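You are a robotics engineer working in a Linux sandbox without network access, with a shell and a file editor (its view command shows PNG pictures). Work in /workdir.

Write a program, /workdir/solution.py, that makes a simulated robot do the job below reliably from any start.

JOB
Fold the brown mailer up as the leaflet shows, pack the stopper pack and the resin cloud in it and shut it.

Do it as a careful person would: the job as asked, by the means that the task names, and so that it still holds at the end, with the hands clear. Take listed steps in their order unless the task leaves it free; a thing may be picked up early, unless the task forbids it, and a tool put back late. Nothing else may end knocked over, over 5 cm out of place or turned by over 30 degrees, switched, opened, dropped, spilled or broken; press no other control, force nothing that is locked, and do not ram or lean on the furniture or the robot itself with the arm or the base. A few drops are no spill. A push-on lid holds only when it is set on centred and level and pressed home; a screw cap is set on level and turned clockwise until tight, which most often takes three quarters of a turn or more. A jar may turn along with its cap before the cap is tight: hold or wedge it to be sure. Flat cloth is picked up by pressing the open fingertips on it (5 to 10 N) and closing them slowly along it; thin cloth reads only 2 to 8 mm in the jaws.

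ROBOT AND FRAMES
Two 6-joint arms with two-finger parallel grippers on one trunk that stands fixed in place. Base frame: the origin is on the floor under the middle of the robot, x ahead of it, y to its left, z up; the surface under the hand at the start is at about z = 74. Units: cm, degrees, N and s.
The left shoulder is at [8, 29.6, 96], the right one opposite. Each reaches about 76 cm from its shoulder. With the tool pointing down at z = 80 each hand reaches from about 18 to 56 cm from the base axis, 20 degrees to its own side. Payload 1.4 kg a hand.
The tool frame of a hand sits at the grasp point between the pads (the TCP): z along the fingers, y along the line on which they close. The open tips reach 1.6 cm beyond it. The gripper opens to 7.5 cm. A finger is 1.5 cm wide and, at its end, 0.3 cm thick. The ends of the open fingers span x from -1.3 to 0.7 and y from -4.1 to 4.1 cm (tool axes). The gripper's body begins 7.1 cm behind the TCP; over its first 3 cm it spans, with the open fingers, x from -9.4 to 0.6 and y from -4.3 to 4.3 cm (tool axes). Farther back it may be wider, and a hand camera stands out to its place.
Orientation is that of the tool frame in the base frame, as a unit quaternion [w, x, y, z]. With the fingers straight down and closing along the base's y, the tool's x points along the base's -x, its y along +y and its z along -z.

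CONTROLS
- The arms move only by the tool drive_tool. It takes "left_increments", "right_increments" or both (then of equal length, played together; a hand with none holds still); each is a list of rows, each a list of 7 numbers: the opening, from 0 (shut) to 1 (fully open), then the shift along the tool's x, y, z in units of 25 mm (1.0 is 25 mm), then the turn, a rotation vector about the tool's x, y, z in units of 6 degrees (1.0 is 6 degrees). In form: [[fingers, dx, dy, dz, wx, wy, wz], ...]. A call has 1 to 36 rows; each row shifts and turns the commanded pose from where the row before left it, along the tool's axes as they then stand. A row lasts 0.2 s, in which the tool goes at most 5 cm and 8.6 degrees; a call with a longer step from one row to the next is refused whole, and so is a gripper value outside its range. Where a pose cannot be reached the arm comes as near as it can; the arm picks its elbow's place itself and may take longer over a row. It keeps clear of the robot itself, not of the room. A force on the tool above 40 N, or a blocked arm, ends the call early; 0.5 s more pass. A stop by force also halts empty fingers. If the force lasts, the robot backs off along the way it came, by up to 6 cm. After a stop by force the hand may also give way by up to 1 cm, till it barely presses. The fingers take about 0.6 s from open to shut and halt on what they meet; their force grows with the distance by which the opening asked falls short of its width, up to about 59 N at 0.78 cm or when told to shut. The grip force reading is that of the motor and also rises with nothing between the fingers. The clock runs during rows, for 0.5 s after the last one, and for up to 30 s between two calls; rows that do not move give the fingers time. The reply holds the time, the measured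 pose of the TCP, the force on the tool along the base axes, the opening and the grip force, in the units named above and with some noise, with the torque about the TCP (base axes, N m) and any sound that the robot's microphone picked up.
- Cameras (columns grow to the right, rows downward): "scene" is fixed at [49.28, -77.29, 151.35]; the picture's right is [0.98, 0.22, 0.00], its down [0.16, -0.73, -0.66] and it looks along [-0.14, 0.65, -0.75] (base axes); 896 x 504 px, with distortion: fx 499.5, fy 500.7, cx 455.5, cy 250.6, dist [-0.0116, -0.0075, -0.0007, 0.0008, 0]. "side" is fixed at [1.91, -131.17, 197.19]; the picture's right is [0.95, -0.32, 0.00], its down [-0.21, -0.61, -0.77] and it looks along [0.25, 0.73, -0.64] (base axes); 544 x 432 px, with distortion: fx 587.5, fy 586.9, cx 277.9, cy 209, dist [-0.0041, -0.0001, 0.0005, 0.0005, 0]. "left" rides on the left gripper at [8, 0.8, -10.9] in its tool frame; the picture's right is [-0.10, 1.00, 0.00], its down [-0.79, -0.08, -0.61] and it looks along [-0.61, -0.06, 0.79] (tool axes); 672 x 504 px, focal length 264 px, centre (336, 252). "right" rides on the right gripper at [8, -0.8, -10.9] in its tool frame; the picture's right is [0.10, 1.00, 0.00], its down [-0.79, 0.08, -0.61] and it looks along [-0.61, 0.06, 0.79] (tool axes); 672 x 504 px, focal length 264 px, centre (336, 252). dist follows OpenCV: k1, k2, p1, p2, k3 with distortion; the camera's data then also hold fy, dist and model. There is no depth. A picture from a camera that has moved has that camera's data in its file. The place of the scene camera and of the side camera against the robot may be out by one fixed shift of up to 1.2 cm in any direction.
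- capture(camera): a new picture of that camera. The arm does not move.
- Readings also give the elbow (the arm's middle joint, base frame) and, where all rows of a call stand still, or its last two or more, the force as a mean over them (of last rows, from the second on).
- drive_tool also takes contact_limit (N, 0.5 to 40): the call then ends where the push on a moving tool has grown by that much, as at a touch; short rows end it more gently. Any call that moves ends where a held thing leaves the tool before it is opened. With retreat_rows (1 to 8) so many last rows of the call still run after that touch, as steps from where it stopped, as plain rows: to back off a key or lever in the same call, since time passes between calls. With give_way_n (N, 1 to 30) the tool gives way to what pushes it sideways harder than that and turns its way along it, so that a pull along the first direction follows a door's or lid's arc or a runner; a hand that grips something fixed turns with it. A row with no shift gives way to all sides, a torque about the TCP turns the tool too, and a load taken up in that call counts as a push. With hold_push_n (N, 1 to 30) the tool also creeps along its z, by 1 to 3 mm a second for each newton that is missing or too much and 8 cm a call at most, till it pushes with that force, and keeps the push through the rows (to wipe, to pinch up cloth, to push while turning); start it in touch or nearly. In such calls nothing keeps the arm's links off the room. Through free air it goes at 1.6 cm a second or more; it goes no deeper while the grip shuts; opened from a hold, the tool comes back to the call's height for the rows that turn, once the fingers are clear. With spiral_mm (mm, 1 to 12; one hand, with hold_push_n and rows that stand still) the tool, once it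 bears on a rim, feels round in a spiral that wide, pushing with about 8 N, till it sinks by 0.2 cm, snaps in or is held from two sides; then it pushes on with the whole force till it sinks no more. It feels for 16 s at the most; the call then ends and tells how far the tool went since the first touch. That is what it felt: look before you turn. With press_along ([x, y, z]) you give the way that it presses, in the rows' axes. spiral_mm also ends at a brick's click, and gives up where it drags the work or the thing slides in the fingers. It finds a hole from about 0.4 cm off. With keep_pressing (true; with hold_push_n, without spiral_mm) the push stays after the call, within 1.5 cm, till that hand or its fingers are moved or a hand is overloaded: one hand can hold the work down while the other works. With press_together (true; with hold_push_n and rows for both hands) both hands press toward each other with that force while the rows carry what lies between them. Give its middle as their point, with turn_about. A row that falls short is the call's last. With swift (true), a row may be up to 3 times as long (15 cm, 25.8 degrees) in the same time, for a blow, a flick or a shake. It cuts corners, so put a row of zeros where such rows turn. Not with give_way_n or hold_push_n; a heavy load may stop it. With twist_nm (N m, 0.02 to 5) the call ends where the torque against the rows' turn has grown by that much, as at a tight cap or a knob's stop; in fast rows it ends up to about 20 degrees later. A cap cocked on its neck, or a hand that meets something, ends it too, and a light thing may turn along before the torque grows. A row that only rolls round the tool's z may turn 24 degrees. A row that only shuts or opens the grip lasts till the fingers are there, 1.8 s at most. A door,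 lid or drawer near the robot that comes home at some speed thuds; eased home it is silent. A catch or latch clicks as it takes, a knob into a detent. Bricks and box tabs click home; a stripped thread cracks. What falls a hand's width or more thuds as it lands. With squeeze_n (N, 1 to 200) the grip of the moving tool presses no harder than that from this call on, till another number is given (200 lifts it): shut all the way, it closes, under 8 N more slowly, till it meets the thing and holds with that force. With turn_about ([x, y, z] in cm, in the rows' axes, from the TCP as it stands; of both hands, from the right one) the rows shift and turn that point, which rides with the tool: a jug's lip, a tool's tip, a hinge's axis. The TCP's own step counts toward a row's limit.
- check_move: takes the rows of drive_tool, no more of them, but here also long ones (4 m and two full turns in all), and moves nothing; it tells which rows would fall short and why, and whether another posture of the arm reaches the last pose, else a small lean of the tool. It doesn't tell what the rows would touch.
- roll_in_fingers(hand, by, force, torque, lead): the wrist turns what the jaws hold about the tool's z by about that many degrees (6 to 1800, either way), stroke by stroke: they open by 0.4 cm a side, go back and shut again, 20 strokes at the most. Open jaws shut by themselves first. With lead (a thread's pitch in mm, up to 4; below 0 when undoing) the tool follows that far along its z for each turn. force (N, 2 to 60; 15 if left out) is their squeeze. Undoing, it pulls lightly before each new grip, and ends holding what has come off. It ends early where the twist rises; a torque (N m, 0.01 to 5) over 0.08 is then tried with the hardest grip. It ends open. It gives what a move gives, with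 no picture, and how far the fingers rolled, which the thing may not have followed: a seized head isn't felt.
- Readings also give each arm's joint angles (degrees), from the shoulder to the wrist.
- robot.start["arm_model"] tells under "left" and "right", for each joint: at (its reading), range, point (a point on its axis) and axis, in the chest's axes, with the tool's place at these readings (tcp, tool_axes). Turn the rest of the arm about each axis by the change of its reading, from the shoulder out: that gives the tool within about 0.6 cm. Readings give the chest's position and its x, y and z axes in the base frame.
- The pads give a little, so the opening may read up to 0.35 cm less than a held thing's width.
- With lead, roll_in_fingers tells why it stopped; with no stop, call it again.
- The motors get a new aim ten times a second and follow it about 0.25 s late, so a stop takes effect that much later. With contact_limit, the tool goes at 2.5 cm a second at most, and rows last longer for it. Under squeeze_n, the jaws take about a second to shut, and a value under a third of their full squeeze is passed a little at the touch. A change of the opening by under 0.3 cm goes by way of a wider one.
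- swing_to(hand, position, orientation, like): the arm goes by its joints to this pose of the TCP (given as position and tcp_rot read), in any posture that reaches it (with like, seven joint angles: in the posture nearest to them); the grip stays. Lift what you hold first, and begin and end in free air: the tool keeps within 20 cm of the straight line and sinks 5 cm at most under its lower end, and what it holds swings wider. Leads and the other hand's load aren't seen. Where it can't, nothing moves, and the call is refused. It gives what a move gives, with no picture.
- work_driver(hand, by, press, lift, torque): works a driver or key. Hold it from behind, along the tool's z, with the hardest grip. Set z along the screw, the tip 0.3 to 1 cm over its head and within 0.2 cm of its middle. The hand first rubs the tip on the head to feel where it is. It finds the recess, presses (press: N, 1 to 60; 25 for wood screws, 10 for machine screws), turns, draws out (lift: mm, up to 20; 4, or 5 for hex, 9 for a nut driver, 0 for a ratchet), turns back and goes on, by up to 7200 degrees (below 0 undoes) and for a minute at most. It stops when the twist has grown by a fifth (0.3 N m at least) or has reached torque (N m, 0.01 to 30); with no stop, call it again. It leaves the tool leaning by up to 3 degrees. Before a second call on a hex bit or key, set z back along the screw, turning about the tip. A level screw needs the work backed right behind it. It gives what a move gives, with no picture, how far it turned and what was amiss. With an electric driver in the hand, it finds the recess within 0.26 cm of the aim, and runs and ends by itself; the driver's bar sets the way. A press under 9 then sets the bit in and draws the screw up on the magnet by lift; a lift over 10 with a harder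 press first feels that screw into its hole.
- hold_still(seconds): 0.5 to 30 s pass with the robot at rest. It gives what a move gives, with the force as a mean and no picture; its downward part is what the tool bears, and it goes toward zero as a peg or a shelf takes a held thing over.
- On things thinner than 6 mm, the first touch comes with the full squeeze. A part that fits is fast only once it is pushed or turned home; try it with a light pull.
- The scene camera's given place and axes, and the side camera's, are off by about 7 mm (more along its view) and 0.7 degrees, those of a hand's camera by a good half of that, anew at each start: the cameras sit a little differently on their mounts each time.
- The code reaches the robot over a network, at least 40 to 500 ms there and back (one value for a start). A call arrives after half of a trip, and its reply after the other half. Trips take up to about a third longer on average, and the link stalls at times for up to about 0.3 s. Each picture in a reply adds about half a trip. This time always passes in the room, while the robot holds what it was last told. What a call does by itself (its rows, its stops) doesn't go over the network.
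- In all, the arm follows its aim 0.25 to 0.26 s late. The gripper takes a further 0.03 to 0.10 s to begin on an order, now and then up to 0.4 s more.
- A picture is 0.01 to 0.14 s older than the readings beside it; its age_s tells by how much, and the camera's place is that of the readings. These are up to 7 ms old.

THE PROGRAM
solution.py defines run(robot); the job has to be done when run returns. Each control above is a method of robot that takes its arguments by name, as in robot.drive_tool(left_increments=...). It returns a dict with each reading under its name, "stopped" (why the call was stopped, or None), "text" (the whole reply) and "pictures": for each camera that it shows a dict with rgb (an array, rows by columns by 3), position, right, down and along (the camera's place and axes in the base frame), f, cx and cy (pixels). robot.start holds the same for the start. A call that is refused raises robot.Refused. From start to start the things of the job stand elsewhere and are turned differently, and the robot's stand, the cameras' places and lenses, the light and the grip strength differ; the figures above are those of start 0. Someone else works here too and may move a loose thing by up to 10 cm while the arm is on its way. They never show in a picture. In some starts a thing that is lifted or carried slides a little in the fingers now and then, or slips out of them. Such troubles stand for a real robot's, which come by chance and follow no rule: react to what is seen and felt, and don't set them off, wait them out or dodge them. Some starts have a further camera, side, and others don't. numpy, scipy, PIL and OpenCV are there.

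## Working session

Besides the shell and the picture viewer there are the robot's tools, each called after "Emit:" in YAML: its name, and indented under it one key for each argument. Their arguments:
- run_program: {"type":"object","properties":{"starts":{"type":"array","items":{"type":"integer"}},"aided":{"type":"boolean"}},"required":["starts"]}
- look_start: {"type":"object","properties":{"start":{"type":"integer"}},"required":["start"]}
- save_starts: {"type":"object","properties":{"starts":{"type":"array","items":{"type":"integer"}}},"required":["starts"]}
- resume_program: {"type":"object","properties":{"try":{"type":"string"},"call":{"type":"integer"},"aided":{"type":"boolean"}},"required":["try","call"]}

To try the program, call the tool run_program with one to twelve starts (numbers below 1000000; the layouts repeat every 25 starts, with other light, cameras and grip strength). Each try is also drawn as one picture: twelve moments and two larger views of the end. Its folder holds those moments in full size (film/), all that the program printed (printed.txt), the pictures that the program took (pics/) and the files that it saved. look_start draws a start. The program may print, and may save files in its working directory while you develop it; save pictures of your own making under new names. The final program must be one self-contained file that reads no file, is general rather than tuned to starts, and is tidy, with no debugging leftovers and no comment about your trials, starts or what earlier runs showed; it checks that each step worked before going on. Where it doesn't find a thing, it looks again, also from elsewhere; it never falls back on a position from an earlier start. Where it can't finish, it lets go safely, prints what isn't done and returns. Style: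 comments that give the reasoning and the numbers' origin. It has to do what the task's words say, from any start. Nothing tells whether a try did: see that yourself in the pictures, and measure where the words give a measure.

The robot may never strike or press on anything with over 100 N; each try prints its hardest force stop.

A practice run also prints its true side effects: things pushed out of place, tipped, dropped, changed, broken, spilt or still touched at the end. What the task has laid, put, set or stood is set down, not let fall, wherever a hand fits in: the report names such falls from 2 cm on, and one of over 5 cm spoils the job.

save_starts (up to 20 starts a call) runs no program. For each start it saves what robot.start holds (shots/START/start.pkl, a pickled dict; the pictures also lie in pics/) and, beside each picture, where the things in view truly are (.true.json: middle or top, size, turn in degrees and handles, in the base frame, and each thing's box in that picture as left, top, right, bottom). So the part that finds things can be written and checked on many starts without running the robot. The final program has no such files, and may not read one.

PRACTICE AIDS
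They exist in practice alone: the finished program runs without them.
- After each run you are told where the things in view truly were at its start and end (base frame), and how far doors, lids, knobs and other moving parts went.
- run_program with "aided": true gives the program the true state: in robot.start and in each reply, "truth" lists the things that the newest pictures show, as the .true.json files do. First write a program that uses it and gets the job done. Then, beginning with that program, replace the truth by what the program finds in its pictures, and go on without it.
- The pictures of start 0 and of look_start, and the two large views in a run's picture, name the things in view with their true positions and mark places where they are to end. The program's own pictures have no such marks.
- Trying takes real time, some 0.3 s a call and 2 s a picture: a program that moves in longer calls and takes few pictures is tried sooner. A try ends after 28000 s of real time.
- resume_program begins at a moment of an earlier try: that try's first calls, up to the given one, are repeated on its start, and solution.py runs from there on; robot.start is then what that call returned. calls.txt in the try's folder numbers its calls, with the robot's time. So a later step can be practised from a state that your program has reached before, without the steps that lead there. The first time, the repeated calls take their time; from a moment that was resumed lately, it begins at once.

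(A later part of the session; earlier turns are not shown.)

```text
truly, parts that move: brown mailer right inner wall turns from 90 (shut) to 0 (open) degrees: -0 at the start, -0 to 110.6 on the way, 100.6 at the end; brown mailer right wall top turns from 90 (shut) to 0 (open) degrees: -0 at the start, -0.3 to 87.9 on the way, 78.6 at the end; brown mailer right outer wall turns from 90 (shut) to 0 (open) degrees: -0 at the start, -0.9 to 90.4 on the way, 89.7 at the end; brown mailer right front ear turns from 90 (shut) to 0 (open) degrees: -0 at the start, -10.5 to 156.7 on the way, 89.5 at the end; brown mailer right back ear turns from 90 (shut) to 0 (open) degrees: 0 at the start, -5 to 120.7 on the way, 89.5 at the end; brown mailer right lid wing turns from 90 (shut) to 0 (open) degrees: 0 at the start, -0.1 to 172 on the way, 90.1 at the end; brown mailer front wall turns from 90 (shut) to 0 (open) degrees: 0 at the start, 0 to 141.5 on the way, 89.1 at the end; brown mailer back wall turns from 90 (shut) to 0 (open) degrees: -0 at the start, -0.2 to 138.1 on the way, 91.2 at the end
The mailer is folded, packed and shut.

start 1017: the program ran to its end; ended at 952 s after 367 calls; force stops 0; side effects: none; picture: runs/091_start1017/film.png
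truly, at the start (base frame, cm): brown mailer middle [43.0, -0.2, 74.2], turned -59.0 degrees; stopper pack middle [39.2, -23.5, 75.0], turned 109.0 degrees; brown mailer inside top [43.3, 0.0, 74.3], turned -59.0 degrees; resin cloud middle [37.8, 33.2, 74.9], turned -162.0 degrees; brown mailer left inner wall middle [33.4, 16.1, 74.2], turned to -0.0 degrees (shut 90.0, open 0.0); brown mailer left wall top middle [35.1, 13.2, 74.2], turned to -0.0 degrees (shut 90.0, open 0.0); brown mailer left outer wall middle [36.9, 10.2, 74.2], turned to 0.0 degrees (shut 90.0, open 0.0); brown mailer front wall middle [35.9, -4.4, 74.2], turned to -0.0 degrees (shut 90.0, open 0.0); brown mailer right front ear middle [41.4, -13.6, 74.2], turned to -0.0 degrees (shut 90.0, open 0.0); brown mailer left back ear middle [44.5, 13.2, 74.2], turned to -0.0 degrees (shut 90.0, open 0.0); brown mailer left front ear middle [30.5, 5.0, 74.2], turned to -0.0 degrees (shut 90.0, open 0.0); brown mailer left lid wing middle [52.1, 16.8, 74.2], turned to -0.0 degrees (shut 90.0, open 0.0); brown mailer right outer wall middle [49.1, -10.5, 74.2], turned to 0.0 degrees (shut 90.0, open 0.0); brown mailer right wall top middle [50.9, -13.5, 74.2], turned to -0.0 degrees (shut 90.0, open 0.0); brown mailer back wall middle [50.1, 4.1, 74.2], turned to -0.0 degrees (shut 90.0, open 0.0); brown mailer right inner wall middle [52.6, -16.4, 74.2], turned to -0.0 degrees (shut 90.0, open 0.0)
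truly, at the end (base frame, cm): brown mailer middle [43.3, 3.2, 74.1], turned -106.0 degrees; stopper pack middle [43.2, -0.4, 75.3], turned 164.0 degrees; brown mailer inside top [43.7, 3.1, 74.3], turned -106.0 degrees; resin cloud middle [44.5, 6.1, 75.2], turned 169.0 degrees; brown mailer left front ear middle [42.8, 12.2, 77.2], turned to 89.5 degrees (shut 90.0, open 0.0); brown mailer right wall top middle [41.1, -5.0, 80.5], turned to 80.8 degrees (shut 90.0, open 0.0); brown mailer left wall top middle [45.6, 11.4, 80.5], turned to 80.6 degrees (shut 90.0, open 0.0); brown mailer right front ear middle [38.2, -4.2, 77.2], turned to 89.5 degrees (shut 90.0, open 0.0); brown mailer right outer wall middle [41.0, -5.3, 77.3], turned to 89.6 degrees (shut 90.0, open 0.0); brown mailer right inner wall middle [41.2, -4.6, 77.5], turned to 98.5 degrees (shut 90.0, open 0.0); brown mailer left outer wall middle [45.7, 11.8, 77.3], turned to 89.6 degrees (shut 90.0, open 0.0); brown mailer left inner wall middle [45.5, 11.1, 77.5], turned to 98.7 degrees (shut 90.0, open 0.0); brown mailer left lid wing middle [45.6, 10.6, 77.9], turned to 89.6 degrees (shut 90.0, open 0.0); brown mailer right lid wing middle [41.4, -4.2, 77.9], turned to 90.2 degrees (shut 90.0, open 0.0); brown mailer front wall middle [38.3, 4.6, 77.3], turned to 88.7 degrees (shut 90.0, open 0.0); brown mailer tuck flap middle [38.6, 4.6, 77.2], turned to 88.1 degrees (shut 90.0, open 0.0)
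truly, parts that move: brown mailer left inner wall turns from 90 (shut) to 0 (open) degrees: -0 at the start, -0 to 111.1 on the way, 98.7 at the end; brown mailer left wall top turns from 90 (shut) to 0 (open) degrees: -0 at the start, -0.8 to 94.9 on the way, 80.6 at the end; brown mailer left outer wall turns from 90 (shut) to 0 (open) degrees: 0 at the start, -0.1 to 90.4 on the way, 89.6 at the end; brown mailer front wall turns from 90 (shut) to 0 (open) degrees: -0 at the start, -0 to 141.2 on the way, 88.7 at the end; brown mailer right front ear turns from 90 (shut) to 0 (open) degrees: -0 at the start, -9.8 to 163.8 on the way, 89.5 at the end; brown mailer left back ear turns from 90 (shut) to 0 (open) degrees: -0 at the start, -18.9 to 163.3 on the way, 89.4 at the end; brown mailer left front ear turns from 90 (shut) to 0 (open) degrees: -0 at the start, -9.8 to 161.4 on the way, 89.5 at the end; brown mailer left lid wing turns from 90 (shut) to 0 (open) degrees: -0 at the start, -27.8 to 172 on the way, 89.6 at the end
The mailer is folded, packed and shut.

start 1018: the program ran to its end; ended at 897 s after 348 calls; force stops 0; side effects: none; picture: runs/091_start1018/film.png
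truly, at the start (base frame, cm): brown mailer middle [43.5, -8.5, 74.2], turned -105.0 degrees; stopper pack middle [50.9, -34.8, 75.0], turned 27.0 degrees; brown mailer inside top [43.9, -8.6, 74.3], turned -105.0 degrees; resin cloud middle [54.5, 33.7, 74.9], turned 156.0 degrees; brown mailer left front ear middle [38.5, 4.0, 74.2], turned to -0.0 degrees (shut 90.0, open 0.0); brown mailer left wall top middle [47.6, 6.4, 74.2], turned to -0.0 degrees (shut 90.0, open 0.0); brown mailer left inner wall middle [48.5, 9.7, 74.2], turned to -0.0 degrees (shut 90.0, open 0.0); brown mailer left outer wall middle [46.6, 3.0, 74.2], turned to 0.0 degrees (shut 90.0, open 0.0); long gold ray middle [40.9, -60.7, 74.6], turned 93.0 degrees; brown mailer front wall middle [35.5, -6.3, 74.2], turned to -0.0 degrees (shut 90.0, open 0.0); long gold ray middle [46.1, -60.7, 74.6], turned 88.0 degrees; brown mailer right inner wall middle [38.5, -26.7, 74.2], turned to -0.0 degrees (shut 90.0, open 0.0); brown mailer left back ear middle [54.2, -0.3, 74.2], turned to -0.0 degrees (shut 90.0, open 0.0); round mirror middle [52.5, -48.0, 74.7], turned -90.0 degrees; long gold ray middle [51.0, -60.7, 74.6], turned 91.0 degrees; brown mailer right wall top middle [39.4, -23.5, 74.2], turned to -0.0 degrees (shut 90.0, open 0.0)
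truly, at the end (base frame, cm): brown mailer middle [43.7, 0.9, 74.1], turned -86.0 degrees; stopper pack middle [44.6, -2.4, 75.3], turned 0.0 degrees; brown mailer inside top [44.1, 0.9, 74.3], turned -86.0 degrees; resin cloud middle [44.1, 4.5, 75.2], turned -174.0 degrees; brown mailer left wall top middle [43.1, 9.4, 80.5], turned to 80.3 degrees (shut 90.0, open 0.0); brown mailer left front ear middle [40.1, 9.2, 77.3], turned to 89.4 degrees (shut 90.0, open 0.0); brown mailer left outer wall middle [43.0, 9.7, 77.3], turned to 89.6 degrees (shut 90.0, open 0.0); brown mailer left inner wall middle [43.1, 9.0, 77.5], turned to 98.9 degrees (shut 90.0, open 0.0); brown mailer left lid wing middle [43.3, 8.6, 77.9], turned to 90.0 degrees (shut 90.0, open 0.0); brown mailer right front ear middle [41.4, -7.8, 77.3], turned to 89.4 degrees (shut 90.0, open 0.0); brown mailer right wall top middle [44.4, -7.6, 80.5], turned to 80.9 degrees (shut 90.0, open 0.0); brown mailer left back ear middle [45.9, 9.6, 77.1], turned to 89.5 degrees (shut 90.0, open 0.0); brown mailer right outer wall middle [44.4, -7.9, 77.3], turned to 89.6 degrees (shut 90.0, open 0.0); brown mailer right inner wall middle [44.4, -7.2, 77.5], turned to 98.4 degrees (shut 90.0, open 0.0); brown mailer right lid wing middle [44.5, -6.7, 77.9], turned to 90.0 degrees (shut 90.0, open 0.0); brown mailer front wall middle [38.5, 0.5, 77.3], turned to 87.4 degrees (shut 90.0, open 0.0)
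truly, parts that move: brown mailer left front ear turns from 90 (shut) to 0 (open) degrees: -0 at the start, -7.5 to 160.5 on the way, 89.4 at the end; brown mailer left wall top turns from 90 (shut) to 0 (open) degrees: -0 at the start, -0.6 to 93.7 on the way, 80.3 at the end; brown mailer left inner wall turns from 90 (shut) to 0 (open) degrees: -0 at the start, -0 to 110.6 on the way, 98.9 at the end; brown mailer left outer wall turns from 90 (shut) to 0 (open) degrees: 0 at the start, 0 to 90.5 on the way, 89.6 at the end; brown mailer front wall turns from 90 (shut) to 0 (open) degrees: -0 at the start, -0 to 140.1 on the way, 87.4 at the end; brown mailer right inner wall turns from 90 (shut) to 0 (open) degrees: -0 at the start, -0 to 108.6 on the way, 98.4 at the end; brown mailer left back ear turns from 90 (shut) to 0 (open) degrees: -0 at the start, -16.3 to 161.8 on the way, 89.5 at the end; brown mailer right wall top turns from 90 (shut) to 0 (open) degrees: -0 at the start, -0.1 to 98.5 on the way, 80.9 at the end
The mailer is folded, packed and shut.

start 1021: the program ran to its end; ended at 965 s after 340 calls; force stops 0; side effects: none; picture: runs/091_start1021/film.png
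truly, at the start (base frame, cm): brown mailer middle [40.1, 4.3, 74.2], turned -50.0 degrees; stopper pack middle [41.6, -21.7, 75.0], turned 73.0 degrees; brown mailer inside top [40.4, 4.6, 74.3], turned -50.0 degrees; resin cloud middle [53.6, 41.6, 74.9], turned 175.0 degrees; brown mailer front wall middle [33.7, -1.0, 74.2], turned to -0.0 degrees (shut 90.0, open 0.0); brown mailer left front ear middle [27.0, 7.4, 74.2], turned to -0.0 degrees (shut 90.0, open 0.0); brown mailer right front ear middle [40.7, -9.2, 74.2], turned to -0.0 degrees (shut 90.0, open 0.0); brown mailer left inner wall middle [28.1, 18.9, 74.2], turned to -0.0 degrees (shut 90.0, open 0.0); brown mailer left wall top middle [30.2, 16.2, 74.2], turned to -0.0 degrees (shut 90.0, open 0.0); brown mailer left back ear middle [39.5, 17.8, 74.2], turned to -0.0 degrees (shut 90.0, open 0.0); brown mailer left outer wall middle [32.5, 13.6, 74.2], turned to -0.0 degrees (shut 90.0, open 0.0); brown mailer left lid wing middle [46.4, 22.5, 74.2], turned to -0.0 degrees (shut 90.0, open 0.0); brown mailer right outer wall middle [47.8, -4.9, 74.2], turned to -0.0 degrees (shut 90.0, open 0.0); brown mailer right wall top middle [50.0, -7.6, 74.2], turned to -0.0 degrees (shut 90.0, open 0.0); brown mailer back wall middle [46.5, 9.6, 74.2], turned to -0.1 degrees (shut 90.0, open 0.0); brown mailer right inner wall middle [52.1, -10.2, 74.2], turned to -0.0 degrees (shut 90.0, open 0.0)
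truly, at the end (base frame, cm): brown mailer middle [45.5, 1.9, 74.1], turned -106.0 degrees; stopper pack middle [44.9, -1.6, 75.3], turned -18.0 degrees; brown mailer inside top [45.9, 1.8, 74.3], turned -106.0 degrees; resin cloud middle [47.0, 4.6, 75.2], turned 160.0 degrees; brown mailer right wall top middle [43.2, -6.3, 80.5], turned to 81.7 degrees (shut 90.0, open 0.0); brown mailer left front ear middle [44.9, 10.9, 77.2], turned to 89.5 degrees (shut 90.0, open 0.0); brown mailer left wall top middle [47.8, 10.1, 80.5], turned to 79.8 degrees (shut 90.0, open 0.0); brown mailer right front ear middle [40.4, -5.5, 77.2], turned to 89.4 degrees (shut 90.0, open 0.0); brown mailer right outer wall middle [43.1, -6.6, 77.3], turned to 89.6 degrees (shut 90.0, open 0.0); brown mailer right inner wall middle [43.3, -5.9, 77.5], turned to 97.6 degrees (shut 90.0, open 0.0); brown mailer left outer wall middle [47.9, 10.4, 77.3], turned to 89.6 degrees (shut 90.0, open 0.0); brown mailer right lid wing middle [43.6, -5.5, 77.9], turned to 91.3 degrees (shut 90.0, open 0.0); brown mailer left inner wall middle [47.7, 9.8, 77.5], turned to 99.5 degrees (shut 90.0, open 0.0); brown mailer left lid wing middle [47.7, 9.3, 77.9], turned to 91.2 degrees (shut 90.0, open 0.0); brown mailer front wall middle [40.5, 3.3, 77.3], turned to 89.0 degrees (shut 90.0, open 0.0); round mirror middle [47.5, -43.0, 74.7], turned -90.0 degrees
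truly, parts that move: brown mailer front wall turns from 90 (shut) to 0 (open) degrees: -0 at the start, -0 to 139.7 on the way, 89 at the end; brown mailer left front ear turns from 90 (shut) to 0 (open) degrees: -0 at the start, -6.7 to 158.7 on the way, 89.5 at the end; brown mailer right front ear turns from 90 (shut) to 0 (open) degrees: -0 at the start, -6.7 to 159.6 on the way, 89.4 at the end; brown mailer left inner wall turns from 90 (shut) to 0 (open) degrees: -0 at the start, -0 to 111.3 on the way, 99.5 at the end; brown mailer left wall top turns from 90 (shut) to 0 (open) degrees: -0 at the start, -0 to 92.6 on the way, 79.8 at the end; brown mailer left back ear turns from 90 (shut) to 0 (open) degrees: -0 at the start, -18.2 to 159.4 on the way, 89.4 at the end; brown mailer left outer wall turns from 90 (shut) to 0 (open) degrees: -0 at the start, -0.1 to 90.6 on the way, 89.6 at the end; brown mailer left lid wing turns from 90 (shut) to 0 (open) degrees: -0 at the start, -39.9 to 172 on the way, 91.2 at the end
The mailer is folded, packed and shut.

start 1022: the program ran to its end; ended at 923 s after 338 calls; force stops 0; side effects: none; picture: runs/091_start1022/film.png
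truly, at the start (base frame, cm): brown mailer middle [45.3, 4.6, 74.2], turned -45.0 degrees; stopper pack middle [49.6, -30.2, 75.0], turned 129.0 degrees; brown mailer inside top [45.6, 4.9, 74.3], turned -45.0 degrees; resin cloud middle [42.6, 32.5, 74.9], turned -140.0 degrees; brown mailer left inner wall middle [31.9, 17.8, 74.2], turned to -0.0 degrees (shut 90.0, open 0.0); brown mailer left wall top middle [34.3, 15.4, 74.2], turned to -0.0 degrees (shut 90.0, open 0.0); brown mailer left outer wall middle [36.8, 13.0, 74.2], turned to 0.0 degrees (shut 90.0, open 0.0); brown mailer left front ear middle [32.0, 6.3, 74.2], turned to -0.0 degrees (shut 90.0, open 0.0); brown mailer front wall middle [39.5, -1.3, 74.2], turned to -0.0 degrees (shut 90.0, open 0.0); brown mailer right front ear middle [47.3, -8.8, 74.2], turned to -0.0 degrees (shut 90.0, open 0.0); brown mailer left back ear middle [43.4, 17.9, 74.2], turned to -0.0 degrees (shut 90.0, open 0.0); brown mailer back wall middle [51.2, 10.5, 74.2], turned to 0.0 degrees (shut 90.0, open 0.0); brown mailer left lid wing middle [49.8, 23.3, 74.2], turned to -0.0 degrees (shut 90.0, open 0.0); brown mailer right outer wall middle [53.9, -3.9, 74.2], turned to 0.0 degrees (shut 90.0, open 0.0); brown mailer right wall top middle [56.4, -6.3, 74.2], turned to -0.0 degrees (shut 90.0, open 0.0); brown mailer right inner wall middle [58.8, -8.7, 74.2], turned to -0.0 degrees (shut 90.0, open 0.0)
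truly, at the end (base frame, cm): brown mailer middle [46.2, 0.0, 74.1], turned -110.0 degrees; stopper pack middle [45.6, -3.7, 75.3], turned 159.0 degrees; brown mailer right wall top middle [43.3, -8.0, 80.5], turned to 80.8 degrees (shut 90.0, open 0.0); brown mailer right front ear middle [40.5, -7.0, 77.2], turned to 89.5 degrees (shut 90.0, open 0.0); brown mailer right outer wall middle [43.2, -8.3, 77.3], turned to 89.6 degrees (shut 90.0, open 0.0); brown mailer right inner wall middle [43.4, -7.6, 77.5], turned to 98.5 degrees (shut 90.0, open 0.0); brown mailer right lid wing middle [43.7, -7.2, 77.9], turned to 91.5 degrees (shut 90.0, open 0.0); brown mailer right back ear middle [45.9, -9.0, 77.1], turned to 89.5 degrees (shut 90.0, open 0.0); brown mailer left front ear middle [46.4, 9.0, 77.2], turned to 89.5 degrees (shut 90.0, open 0.0); round mirror middle [47.5, -43.0, 74.7], turned -90.0 degrees; brown mailer left wall top middle [49.1, 8.0, 80.5], turned to 79.5 degrees (shut 90.0, open 0.0); brown mailer front wall middle [41.3, 1.8, 77.3], turned to 89.1 degrees (shut 90.0, open 0.0); brown mailer tuck flap middle [41.6, 1.7, 77.2], turned to 88.2 degrees (shut 90.0, open 0.0); brown mailer left outer wall middle [49.3, 8.3, 77.3], turned to 89.6 degrees (shut 90.0, open 0.0); long gold ray middle [35.9, -55.7, 74.6], turned 93.0 degrees; brown mailer left inner wall middle [49.0, 7.6, 77.5], turned to 99.7 degrees (shut 90.0, open 0.0)
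truly, parts that move: brown mailer left inner wall turns from 90 (shut) to 0 (open) degrees: -0 at the start, -0 to 110.4 on the way, 99.7 at the end; brown mailer left wall top turns from 90 (shut) to 0 (open) degrees: -0 at the start, -0 to 92.3 on the way, 79.5 at the end; brown mailer left outer wall turns from 90 (shut) to 0 (open) degrees: 0 at the start, -0.1 to 90.4 on the way, 89.6 at the end; brown mailer left front ear turns from 90 (shut) to 0 (open) degrees: -0 at the start, -6.7 to 162.1 on the way, 89.5 at the end; brown mailer front wall turns from 90 (shut) to 0 (open) degrees: -0 at the start, -0 to 139.6 on the way, 89.1 at the end; brown mailer right front ear turns from 90 (shut) to 0 (open) degrees: -0 at the start, -6.7 to 159.7 on the way, 89.5 at the end; brown mailer left back ear turns from 90 (shut) to 0 (open) degrees: -0 at the start, -16.3 to 160 on the way, 89.5 at the end; brown mailer back wall turns from 90 (shut) to 0 (open) degrees: 0 at the start, -0.1 to 137.8 on the way, 91.2 at the end
The mailer is folded, packed and shut.

start 1023: the program ran to its end; ended at 1135 s after 412 calls; force stops 0; side effects: none; picture: runs/091_start1023/film.png
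truly, at the start (base frame, cm): brown mailer middle [35.9, -6.6, 74.1], turned -93.0 degrees; stopper pack middle [43.8, -29.9, 75.0], turned 86.0 degrees; brown mailer inside top [36.3, -6.6, 74.3], turned -93.0 degrees; resin cloud middle [40.7, 27.0, 74.9], turned -55.0 degrees; brown mailer left wall top middle [36.7, 8.9, 74.1], turned to -0.0 degrees (shut 90.0, open 0.0); brown mailer left inner wall middle [36.9, 12.3, 74.1], turned to -0.0 degrees (shut 90.0, open 0.0); brown mailer left outer wall middle [36.5, 5.4, 74.1], turned to -0.0 degrees (shut 90.0, open 0.0); brown mailer left front ear middle [28.3, 4.6, 74.1], turned to -0.0 degrees (shut 90.0, open 0.0); brown mailer left back ear middle [44.6, 3.8, 74.1], turned to 0.0 degrees (shut 90.0, open 0.0); brown mailer front wall middle [27.7, -6.1, 74.1], turned to 0.0 degrees (shut 90.0, open 0.0); long gold ray middle [30.9, -60.7, 74.6], turned 93.0 degrees; round mirror middle [42.5, -48.0, 74.7], turned -90.0 degrees; long gold ray middle [36.1, -60.7, 74.6], turned 88.0 degrees; brown mailer back wall middle [44.2, -7.0, 74.1], turned to -0.0 degrees (shut 90.0, open 0.0); brown mailer left lid wing middle [52.8, 2.6, 74.1], turned to 0.0 degrees (shut 90.0, open 0.0); long gold ray middle [41.0, -60.7, 74.6], turned 91.0 degrees
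truly, at the end (base frame, cm): brown mailer middle [47.0, -1.6, 74.1], turned -100.0 degrees; stopper pack middle [47.2, -5.2, 75.3], turned -12.0 degrees; brown mailer inside top [47.4, -1.7, 74.3], turned -100.0 degrees; resin cloud middle [48.2, 1.8, 75.2], turned -3.0 degrees; brown mailer right wall top middle [45.5, -10.0, 80.5], turned to 81.0 degrees (shut 90.0, open 0.0); brown mailer right front ear middle [42.6, -9.5, 77.2], turned to 89.5 degrees (shut 90.0, open 0.0); brown mailer right outer wall middle [45.5, -10.4, 77.3], turned to 89.6 degrees (shut 90.0, open 0.0); brown mailer right lid wing middle [45.7, -9.2, 78.2], turned to 90.7 degrees (shut 90.0, open 0.0); brown mailer right inner wall middle [45.6, -9.7, 77.5], turned to 98.3 degrees (shut 90.0, open 0.0); round mirror middle [42.5, -48.0, 74.7], turned -90.0 degrees; brown mailer right back ear middle [48.3, -10.5, 77.1], turned to 89.5 degrees (shut 90.0, open 0.0); brown mailer left front ear middle [45.5, 7.3, 77.2], turned to 89.5 degrees (shut 90.0, open 0.0); brown mailer left wall top middle [48.4, 6.8, 80.5], turned to 79.9 degrees (shut 90.0, open 0.0); brown mailer left outer wall middle [48.5, 7.1, 77.3], turned to 89.6 degrees (shut 90.0, open 0.0); brown mailer tuck flap middle [42.2, -0.8, 77.7], turned to 91.3 degrees (shut 90.0, open 0.0); brown mailer left lid wing middle [48.3, 5.9, 78.2], turned to 91.7 degrees (shut 90.0, open 0.0)
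truly, parts that move: brown mailer left wall top turns from 90 (shut) to 0 (open) degrees: -0 at the start, -0.4 to 94.9 on the way, 79.9 at the end; brown mailer left inner wall turns from 90 (shut) to 0 (open) degrees: -0 at the start, -0 to 110.9 on the way, 99.5 at the end; brown mailer left outer wall turns from 90 (shut) to 0 (open) degrees: -0 at the start, -0.3 to 90.4 on the way, 89.6 at the end; brown mailer left front ear turns from 90 (shut) to 0 (open) degrees: -0 at the start, -8.2 to 154.3 on the way, 89.5 at the end; brown mailer left back ear turns from 90 (shut) to 0 (open) degrees: 0 at the start, -17.8 to 162.8 on the way, 89.4 at the end; brown mailer front wall turns from 90 (shut) to 0 (open) degrees: 0 at the start, 0 to 140.5 on the way, 88.8 at the end; brown mailer back wall turns from 90 (shut) to 0 (open) degrees: -0 at the start, -0.4 to 138.4 on the way, 91.2 at the end; brown mailer left lid wing turns from 90 (shut) to 0 (open) degrees: 0 at the start, -27.4 to 172 on the way, 91.7 at the end
The mailer is folded, packed and shut.

start 1001: the program ran to its end; ended at 972 s after 380 calls; force stops 0; side effects: none; picture: runs/091_start1001/film.png
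truly, at the start (base frame, cm): brown mailer middle [38.2, 9.1, 74.2], turned -69.0 degrees; stopper pack middle [33.8, -15.6, 75.0], turned 65.0 degrees; brown mailer inside top [38.6, 9.3, 74.3], turned -69.0 degrees; resin cloud middle [37.4, 38.4, 74.9], turned 119.0 degrees; brown mailer right front ear middle [34.3, -3.8, 74.2], turned to -0.0 degrees (shut 90.0, open 0.0); brown mailer front wall middle [30.4, 6.2, 74.2], turned to -0.0 degrees (shut 90.0, open 0.0); brown mailer left wall top middle [32.7, 23.6, 74.2], turned to -0.0 degrees (shut 90.0, open 0.0); brown mailer left outer wall middle [34.0, 20.4, 74.2], turned to 0.0 degrees (shut 90.0, open 0.0); brown mailer left inner wall middle [31.5, 26.8, 74.2], turned to -0.0 degrees (shut 90.0, open 0.0); brown mailer left front ear middle [26.8, 16.3, 74.2], turned to -0.0 degrees (shut 90.0, open 0.0); brown mailer left back ear middle [42.0, 22.1, 74.2], turned to -0.0 degrees (shut 90.0, open 0.0); brown mailer right outer wall middle [42.4, -2.1, 74.2], turned to 0.0 degrees (shut 90.0, open 0.0); brown mailer right wall top middle [43.6, -5.4, 74.2], turned to -0.0 degrees (shut 90.0, open 0.0); brown mailer right inner wall middle [44.8, -8.6, 74.2], turned to -0.0 degrees (shut 90.0, open 0.0); brown mailer back wall middle [46.0, 12.0, 74.2], turned to -0.0 degrees (shut 90.0, open 0.0); brown mailer left lid wing middle [50.0, 24.3, 74.2], turned to -0.0 degrees (shut 90.0, open 0.0)
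truly, at the end (base frame, cm): brown mailer middle [43.7, 2.8, 74.1], turned -106.0 degrees; stopper pack middle [43.4, -1.1, 75.3], turned -18.0 degrees; resin cloud middle [45.2, 5.5, 75.2], turned 166.0 degrees; brown mailer left front ear middle [43.3, 11.8, 77.2], turned to 89.5 degrees (shut 90.0, open 0.0); brown mailer left wall top middle [46.1, 11.0, 80.5], turned to 79.8 degrees (shut 90.0, open 0.0); round mirror middle [42.5, -43.0, 74.7], turned -90.0 degrees; brown mailer right wall top middle [41.4, -5.4, 80.5], turned to 80.8 degrees (shut 90.0, open 0.0); brown mailer right front ear middle [38.5, -4.5, 77.2], turned to 89.5 degrees (shut 90.0, open 0.0); brown mailer left outer wall middle [46.2, 11.3, 77.3], turned to 89.6 degrees (shut 90.0, open 0.0); brown mailer front wall middle [38.7, 4.3, 77.3], turned to 89.1 degrees (shut 90.0, open 0.0); brown mailer left inner wall middle [46.0, 10.6, 77.5], turned to 99.5 degrees (shut 90.0, open 0.0); brown mailer left lid wing middle [46.0, 10.2, 77.9], turned to 90.0 degrees (shut 90.0, open 0.0); brown mailer tuck flap middle [39.0, 4.2, 77.2], turned to 88.2 degrees (shut 90.0, open 0.0); brown mailer right outer wall middle [41.3, -5.7, 77.3], turned to 89.6 degrees (shut 90.0, open 0.0); brown mailer right inner wall middle [41.5, -5.0, 77.5], turned to 98.5 degrees (shut 90.0, open 0.0); brown mailer right lid wing middle [41.7, -4.6, 77.9], turned to 89.8 degrees (shut 90.0, open 0.0)
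truly, parts that move: brown mailer right front ear turns from 90 (shut) to 0 (open) degrees: -0 at the start, -11 to 161.4 on the way, 89.5 at the end; brown mailer front wall turns from 90 (shut) to 0 (open) degrees: -0 at the start, -0 to 141.8 on the way, 89.1 at the end; brown mailer left wall top turns from 90 (shut) to 0 (open) degrees: -0 at the start, -0.1 to 94.8 on the way, 79.8 at the end; brown mailer left outer wall turns from 90 (shut) to 0 (open) degrees: 0 at the start, -0.1 to 90.4 on the way, 89.6 at the end; brown mailer left inner wall turns from 90 (shut) to 0 (open) degrees: -0 at the start, -0 to 108.6 on the way, 99.5 at the end; brown mailer left front ear turns from 90 (shut) to 0 (open) degrees: -0 at the start, -11 to 162 on the way, 89.5 at the end; brown mailer left back ear turns from 90 (shut) to 0 (open) degrees: -0 at the start, -17.9 to 161.8 on the way, 89.4 at the end; brown mailer right outer wall turns from 90 (shut) to 0 (open) degrees: 0 at the start, -0.5 to 90.4 on the way, 89.6 at the end
The mailer is folded, packed and shut.

start 1002: the program ran to its end; ended at 890 s after 343 calls; force stops 0; side effects: none; picture: runs/091_start1002/film.png
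truly, at the start (base frame, cm): brown mailer middle [47.2, -2.8, 74.2], turned -55.0 degrees; stopper pack middle [42.5, -36.8, 75.0], turned 175.0 degrees; brown mailer inside top [47.5, -2.6, 74.3], turned -55.0 degrees; resin cloud middle [41.0, 30.4, 74.9], turned -33.0 degrees; brown mailer left inner wall middle [36.3, 12.6, 74.2], turned to -0.0 degrees (shut 90.0, open 0.0); brown mailer left wall top middle [38.3, 9.8, 74.2], turned to -0.0 degrees (shut 90.0, open 0.0); brown mailer left outer wall middle [40.3, 7.0, 74.2], turned to 0.0 degrees (shut 90.0, open 0.0); brown mailer left front ear middle [34.4, 1.3, 74.2], turned to -0.0 degrees (shut 90.0, open 0.0); brown mailer left back ear middle [47.7, 10.7, 74.2], turned to -0.0 degrees (shut 90.0, open 0.0); brown mailer front wall middle [40.5, -7.6, 74.2], turned to -0.0 degrees (shut 90.0, open 0.0); brown mailer right front ear middle [46.7, -16.3, 74.2], turned to -0.0 degrees (shut 90.0, open 0.0); brown mailer left lid wing middle [54.9, 14.8, 74.2], turned to -0.0 degrees (shut 90.0, open 0.0); brown mailer back wall middle [54.0, 2.0, 74.2], turned to -0.0 degrees (shut 90.0, open 0.0); brown mailer right outer wall middle [54.1, -12.6, 74.2], turned to 0.0 degrees (shut 90.0, open 0.0); brown mailer right wall top middle [56.1, -15.5, 74.2], turned to -0.0 degrees (shut 90.0, open 0.0); brown mailer lid middle [60.7, 6.7, 74.2], turned to -0.0 degrees (shut 90.0, open 0.0)
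truly, at the end (base frame, cm): brown mailer middle [44.9, 0.2, 74.1], turned -75.0 degrees; stopper pack middle [46.4, -3.2, 75.3], turned -172.0 degrees; brown mailer inside top [45.3, 0.3, 74.3], turned -75.0 degrees; brown mailer left wall top middle [42.7, 8.4, 80.5], turned to 80.3 degrees (shut 90.0, open 0.0); brown mailer left front ear middle [39.8, 7.6, 77.2], turned to 89.5 degrees (shut 90.0, open 0.0); brown mailer left outer wall middle [42.6, 8.7, 77.3], turned to 89.6 degrees (shut 90.0, open 0.0); brown mailer left inner wall middle [42.8, 8.0, 77.5], turned to 99.0 degrees (shut 90.0, open 0.0); brown mailer left lid wing middle [43.1, 7.6, 77.9], turned to 89.9 degrees (shut 90.0, open 0.0); brown mailer left back ear middle [45.4, 9.1, 77.1], turned to 89.5 degrees (shut 90.0, open 0.0); brown mailer right wall top middle [47.2, -8.1, 80.5], turned to 81.2 degrees (shut 90.0, open 0.0); brown mailer right outer wall middle [47.3, -8.4, 77.3], turned to 89.6 degrees (shut 90.0, open 0.0); brown mailer right inner wall middle [47.1, -7.7, 77.5], turned to 98.1 degrees (shut 90.0, open 0.0); brown mailer right lid wing middle [47.1, -7.2, 77.9], turned to 90.5 degrees (shut 90.0, open 0.0); brown mailer front wall middle [39.9, -1.2, 77.3], turned to 88.2 degrees (shut 90.0, open 0.0); brown mailer tuck flap middle [40.2, -1.1, 77.2], turned to 88.0 degrees (shut 90.0, open 0.0); brown mailer lid middle [45.0, 0.2, 80.2], turned to 91.5 degrees (shut 90.0, open 0.0)
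truly, parts that move: brown mailer left inner wall turns from 90 (shut) to 0 (open) degrees: -0 at the start, -0 to 108.4 on the way, 99 at the end; brown mailer left wall top turns from 90 (shut) to 0 (open) degrees: -0 at the start, -0.4 to 93.4 on the way, 80.3 at the end; brown mailer left outer wall turns from 90 (shut) to 0 (open) degrees: 0 at the start, -0.1 to 90.4 on the way, 89.6 at the end; brown mailer left front ear turns from 90 (shut) to 0 (open) degrees: -0 at the start, -7 to 156.9 on the way, 89.5 at the end; brown mailer left back ear turns from 90 (shut) to 0 (open) degrees: -0 at the start, -18.2 to 160.9 on the way, 89.5 at the end; brown mailer front wall turns from 90 (shut) to 0 (open) degrees: -0 at the start, -0 to 139.9 on the way, 88.2 at the end; brown mailer right front ear turns from 90 (shut) to 0 (open) degrees: -0 at the start, -7 to 161.5 on the way, 89.4 at the end; brown mailer left lid wing turns from 90 (shut) to 0 (open) degrees: -0 at the start, -22.3 to 172 on the way, 89.9 at the end
The mailer is folded, packed and shut.

start 1005: the program ran to its end; ended at 991 s after 358 calls; force stops 0; side effects: none; picture: runs/091_start1005/film.png
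truly, at the start (base frame, cm): brown mailer middle [46.8, 10.2, 74.2], turned -106.0 degrees; stopper pack middle [38.6, -39.0, 75.0], turned -58.0 degrees; brown mailer inside top [47.2, 10.1, 74.3], turned -106.0 degrees; resin cloud middle [41.0, 35.0, 74.9], turned -106.0 degrees; brown mailer front wall middle [38.9, 12.5, 74.2], turned to -0.0 degrees (shut 90.0, open 0.0); brown mailer left front ear middle [42.0, 22.8, 74.2], turned to -0.0 degrees (shut 90.0, open 0.0); brown mailer right inner wall middle [41.5, -7.9, 74.2], turned to -0.0 degrees (shut 90.0, open 0.0); brown mailer right wall top middle [42.5, -4.6, 74.2], turned to -0.0 degrees (shut 90.0, open 0.0); brown mailer right front ear middle [36.0, 2.2, 74.2], turned to -0.0 degrees (shut 90.0, open 0.0); brown mailer left outer wall middle [50.1, 21.8, 74.2], turned to 0.0 degrees (shut 90.0, open 0.0); brown mailer right outer wall middle [43.5, -1.3, 74.2], turned to 0.0 degrees (shut 90.0, open 0.0); brown mailer left wall top middle [51.1, 25.1, 74.2], turned to -0.0 degrees (shut 90.0, open 0.0); brown mailer left inner wall middle [52.1, 28.4, 74.2], turned to -0.0 degrees (shut 90.0, open 0.0); brown mailer right back ear middle [51.6, -2.4, 74.2], turned to -0.0 degrees (shut 90.0, open 0.0); brown mailer left back ear middle [57.6, 18.3, 74.2], turned to -0.0 degrees (shut 90.0, open 0.0); brown mailer back wall middle [54.8, 7.9, 74.2], turned to -0.0 degrees (shut 90.0, open 0.0)
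truly, at the end (base frame, cm): brown mailer middle [45.1, -1.5, 74.1], turned -106.0 degrees; stopper pack middle [44.9, -5.3, 75.3], turned -17.0 degrees; resin cloud middle [46.5, 1.7, 75.2], turned 169.0 degrees; brown mailer right wall top middle [42.8, -9.7, 80.5], turned to 81.0 degrees (shut 90.0, open 0.0); brown mailer right front ear middle [39.9, -8.9, 77.2], turned to 89.5 degrees (shut 90.0, open 0.0); brown mailer right outer wall middle [42.7, -10.0, 77.3], turned to 89.6 degrees (shut 90.0, open 0.0); brown mailer right inner wall middle [42.9, -9.3, 77.5], turned to 98.3 degrees (shut 90.0, open 0.0); brown mailer right lid wing middle [43.2, -8.8, 77.9], turned to 92.9 degrees (shut 90.0, open 0.0); brown mailer left front ear middle [44.6, 7.5, 77.2], turned to 89.5 degrees (shut 90.0, open 0.0); brown mailer right back ear middle [45.5, -10.5, 77.1], turned to 89.5 degrees (shut 90.0, open 0.0); brown mailer left wall top middle [47.4, 6.7, 80.5], turned to 80.7 degrees (shut 90.0, open 0.0); brown mailer left outer wall middle [47.5, 7.0, 77.3], turned to 89.6 degrees (shut 90.0, open 0.0); brown mailer left inner wall middle [47.3, 6.3, 77.5], turned to 98.5 degrees (shut 90.0, open 0.0); brown mailer left lid wing middle [47.3, 5.8, 77.9], turned to 91.7 degrees (shut 90.0, open 0.0); brown mailer front wall middle [40.1, -0.1, 77.3], turned to 89.1 degrees (shut 90.0, open 0.0); brown mailer tuck flap middle [40.4, -0.2, 77.2], turned to 88.2 degrees (shut 90.0, open 0.0)
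truly, parts that move: brown mailer front wall turns from 90 (shut) to 0 (open) degrees: -0 at the start, -0 to 140.4 on the way, 89.1 at the end; brown mailer left front ear turns from 90 (shut) to 0 (open) degrees: -0 at the start, -8.1 to 162.4 on the way, 89.5 at the end; brown mailer right inner wall turns from 90 (shut) to 0 (open) degrees: -0 at the start, -0 to 109.3 on the way, 98.3 at the end; brown mailer right wall top turns from 90 (shut) to 0 (open) degrees: -0 at the start, -0.2 to 99.6 on the way, 81 at the end; brown mailer right front ear turns from 90 (shut) to 0 (open) degrees: -0 at the start, -8.1 to 149.9 on the way, 89.5 at the end; brown mailer left outer wall turns from 90 (shut) to 0 (open) degrees: 0 at the start, 0 to 90.4 on the way, 89.6 at the end; brown mailer right outer wall turns from 90 (shut) to 0 (open) degrees: 0 at the start, -0.3 to 90.4 on the way, 89.6 at the end; brown mailer left wall top turns from 90 (shut) to 0 (open) degrees: -0 at the start, -0.6 to 95.1 on the way, 80.7 at the end
The mailer is folded, packed and shut.

start 1006: the program ran to its end; ended at 955 s after 351 calls; force stops 0; side effects: none; picture: runs/091_start1006/film.png
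truly, at the start (base frame, cm): brown mailer middle [50.3, 8.0, 74.1], turned -70.0 degrees; stopper pack middle [49.0, -21.1, 75.0], turned -112.0 degrees; brown mailer inside top [50.7, 8.2, 74.3], turned -70.0 degrees; resin cloud middle [52.2, 37.6, 74.9], turned 126.0 degrees; long gold ray middle [40.9, -50.7, 74.6], turned 93.0 degrees; long gold ray middle [46.1, -50.7, 74.6], turned 88.0 degrees; long gold ray middle [51.0, -50.7, 74.6], turned 91.0 degrees; round mirror middle [52.5, -38.0, 74.7], turned -90.0 degrees; long gold ray middle [56.1, -50.7, 74.6], turned 87.0 degrees; brown mailer left inner wall middle [43.8, 25.8, 74.1], turned to -0.0 degrees (shut 90.0, open 0.0); brown mailer left wall top middle [45.0, 22.6, 74.1], turned to -0.0 degrees (shut 90.0, open 0.0); long gold ray middle [60.9, -50.7, 74.6], turned 92.0 degrees; brown mailer left front ear middle [39.0, 15.3, 74.1], turned to -0.0 degrees (shut 90.0, open 0.0); brown mailer left outer wall middle [46.2, 19.3, 74.1], turned to -0.0 degrees (shut 90.0, open 0.0)
truly, at the end (base frame, cm): brown mailer middle [45.2, 1.9, 74.1], turned -106.0 degrees; stopper pack middle [44.7, -2.1, 75.3], turned 162.0 degrees; brown mailer inside top [45.5, 1.8, 74.3], turned -106.0 degrees; resin cloud middle [46.5, 4.6, 75.2], turned 163.0 degrees; brown mailer left front ear middle [44.6, 10.9, 77.2], turned to 89.5 degrees (shut 90.0, open 0.0); brown mailer left wall top middle [47.5, 10.1, 80.5], turned to 80.4 degrees (shut 90.0, open 0.0); brown mailer right wall top middle [42.8, -6.3, 80.5], turned to 81.2 degrees (shut 90.0, open 0.0); brown mailer right front ear middle [40.0, -5.5, 77.2], turned to 89.4 degrees (shut 90.0, open 0.0); brown mailer left outer wall middle [47.6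, 10.4, 77.3], turned to 89.6 degrees (shut 90.0, open 0.0); brown mailer left inner wall middle [47.4, 9.7, 77.5], turned to 98.8 degrees (shut 90.0, open 0.0); brown mailer left lid wing middle [47.4, 9.2, 77.9], turned to 90.3 degrees (shut 90.0, open 0.0); brown mailer front wall middle [40.1, 3.3, 77.3], turned to 88.6 degrees (shut 90.0, open 0.0); brown mailer right outer wall middle [42.7, -6.6, 77.3], turned to 89.6 degrees (shut 90.0, open 0.0); brown mailer tuck flap middle [40.4, 3.2, 77.2], turned to 88.1 degrees (shut 90.0, open 0.0); brown mailer right inner wall middle [42.9, -5.9, 77.5], turned to 98.0 degrees (shut 90.0, open 0.0); brown mailer right lid wing middle [43.2, -5.5, 77.9], turned to 90.7 degrees (shut 90.0, open 0.0)
truly, parts that move: brown mailer left inner wall turns from 90 (shut) to 0 (open) degrees: -0 at the start, -0 to 110.7 on the way, 98.8 at the end; brown mailer left wall top turns from 90 (shut) to 0 (open) degrees: -0 at the start, -0.6 to 94.3 on the way, 80.4 at the end; brown mailer left front ear turns from 90 (shut) to 0 (open) degrees: -0 at the start, -8.5 to 158.1 on the way, 89.5 at the end; brown mailer left outer wall turns from 90 (shut) to 0 (open) degrees: -0 at the start, -0.1 to 90.4 on the way, 89.6 at the end; brown mailer front wall turns from 90 (shut) to 0 (open) degrees: 0 at the start, 0 to 140.6 on the way, 88.6 at the end; brown mailer left back ear turns from 90 (shut) to 0 (open) degrees: 0 at the start, -17.1 to 158.3 on the way, 89.4 at the end; brown mailer right front ear turns from 90 (shut) to 0 (open) degrees: -0 at the start, -8.5 to 157.7 on the way, 89.4 at the end; brown mailer right inner wall turns from 90 (shut) to 0 (open) degrees: -0 at the start, -0 to 110.3 on the way, 98 at the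 end
The mailer is folded, packed and shut.
```

View /workdir/runs/091_start1023/film.png

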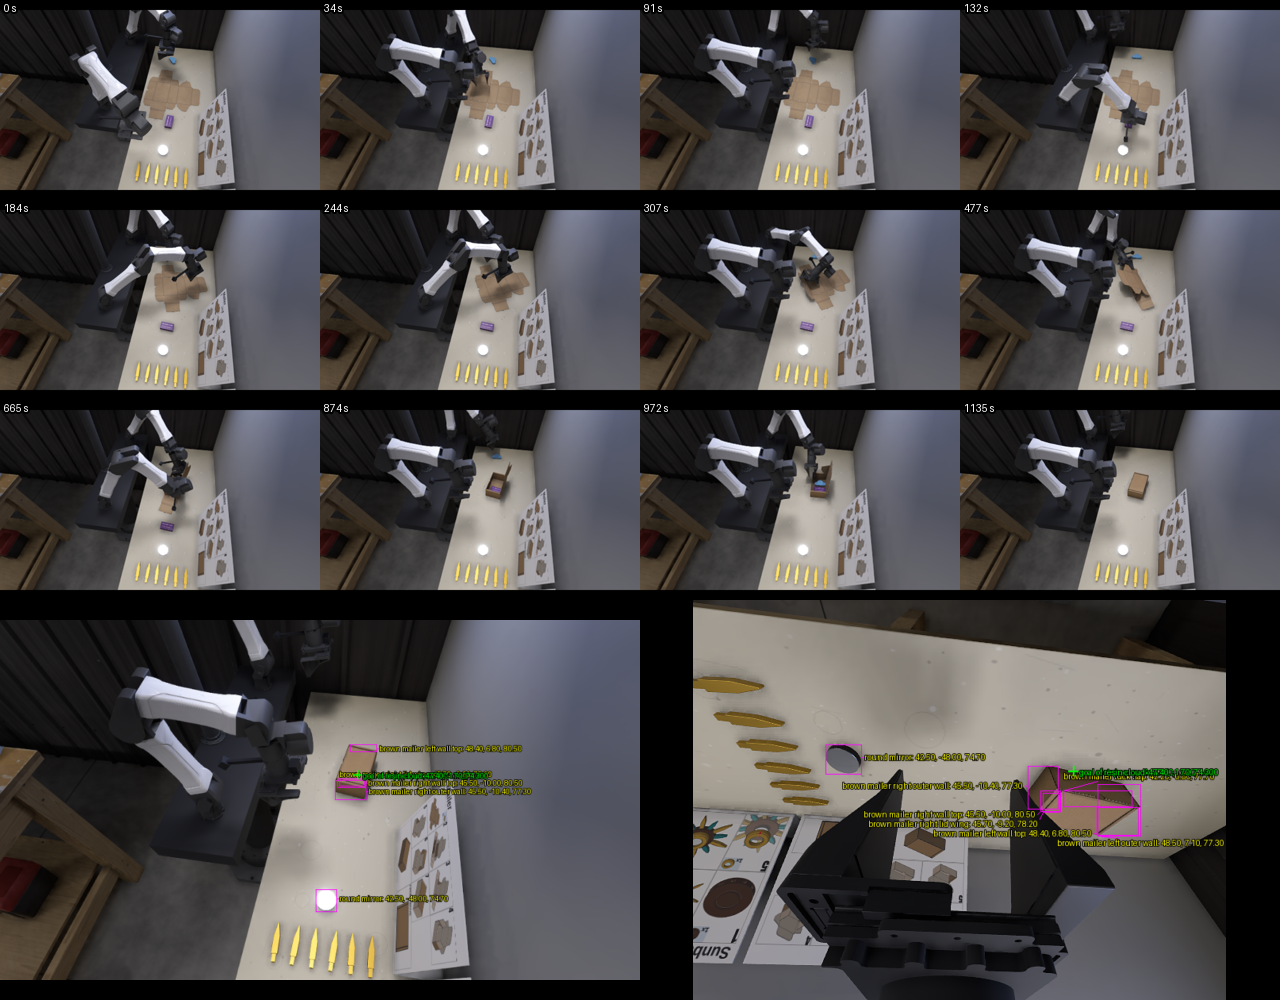

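```bash
cd /workdir && ls runs/091_start1023 runs/091_start1023/film; for s in 1023 1022 1002; do ls runs/091_start$s/pics/*.png | tail -14 | xargs -n1 basename | tr '\n' ' '; echo; done; tail -32 runs/091_start1023/calls.txt | cut -c1-140
```

```text
runs/091_start1023:
calls.txt
film
film.png
pics
printed.txt
solution.py

runs/091_start1023/film:
00_0s.png
01_34s.png
02_91s.png
03_132s.png
04_184s.png
05_244s.png
06_307s.png
07_477s.png
08_665s.png
09_874s.png
10_972s.png
11_1135s.png
371_left.png 383_left.png 384_left.png 387_right.png 394_left.png 405_left.png 411_left.png 418_right.png 428_right.png 434_right.png 435_right.png 439_right.png 448_right.png 458_right.png 
293_left.png 305_left.png 306_left.png 309_right.png 316_left.png 326_left.png 332_left.png 338_right.png 350_right.png 358_right.png 359_right.png 361_right.png 371_right.png 381_right.png 
298_left.png 310_left.png 311_left.png 315_right.png 321_left.png 332_left.png 337_left.png 343_right.png 354_right.png 362_left.png 363_left.png 366_left.png 375_left.png 385_left.png 
381 1008.2 s drive_tool
382 1012.2 s drive_tool
383 1012.6 s capture
384 1016.9 s drive_tool
385 1018.8 s drive_tool
386 1022.6 s drive_tool
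387 1026.5 s drive_tool
388 1026.9 s capture
389 1027.6 s capture
390 1031.4 s drive_tool
391 1039.3 s drive_tool
392 1043.1 s drive_tool
393 1043.5 s capture
394 1048.1 s drive_tool
395 1049.8 s drive_tool
396 1054.9 s drive_tool
397 1057.8 s drive_tool
398 1061.7 s hold_still
399 1065.7 s drive_tool
400 1068.4 s drive_tool
401 1071.3 s drive_tool
402 1071.7 s capture
403 1076.2 s drive_tool
404 1080.3 s drive_tool
405 1086.1 s drive_tool
406 1089.0 s drive_tool
407 1090.9 s drive_tool
408 1121.8 s hold_still
409 1125.5 s drive_tool
410 1128.9 s drive_tool
411 1129.3 s capture
412 1134.9 s drive_tool
```

```bash
cd /workdir && cat > ends <<'EOF'
#!/bin/bash
# ends N: the look into the box and the last close-up of each try of a batch
cd /workdir; f=""
for d in runs/$1_start*; do p=($(ls $d/pics/*.png)); n=${#p[@]}; f="$f ${p[n-4]} ${p[n-1]}"; done
./mont v/ends.jpg 6 320 $f; ls -d runs/$1_start* | sed 's/.*start//' | tr '\n' ' '
EOF
chmod +x ends; ./ends 091; ./mont v/b.jpg 2 672 runs/091_start1023/pics/458_right.png runs/091_start1022/pics/381_right.png; grep -h -E "lid" runs/0{88,89,90}_start*/log.txt | grep -v CHECK | tail -12 | cut -c1-220
```

```text
1001 1002 1005 1006 1014 1015 1016 1017 1018 1021 1022 1023 slide [-16.    0.    0.2] [16.   0.   0.2]
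slide [-16.    0.    0.2] [10.   0.   0.2]
slide [-16.    0.    0.2] [16.   0.   0.2]
== fold lid 0
530 STATE 54.0 15.0 -56 err -1.4 0.2 1 lid:93~1(92) tuck:95~6(88) front_earL:98~3(90) back_earL:97~3(90) m 150/164
    TRUE END [54.6, 13.7, 74.1] -57.0 0 back=91 back_earL=90 back_earR?89 front=89 front_earL=90 front_earR=90 innerL=99 innerR?99 lid=92 outerL=90 outerR?90 topL=81 topR=80 tuck=88 wingL=90 wingR?90
slide [-16.    0.    0.2] [5.  0.  0.2]
slide [-16.    0.    0.2] [10.   0.   0.2]
slide [-16.    0.    0.2] [10.   0.   0.2]
== fold lid 0
396 STATE 49.1 6.6 -71 err 0.1 -0.2 -1 lid:92~1(92) tuck:95~6(88) front_earL:99~3(90) m 151/162
    TRUE END [49.2, 6.8, 74.1] -70.0 0 back=91 back_earL=90 back_earR?89 front=89 front_earL=90 front_earR=89 innerL=99 innerR?97 lid=92 outerL=90 outerR?90 topL=80 topR=82 tuck=88 wingL=91 wingR?91
```

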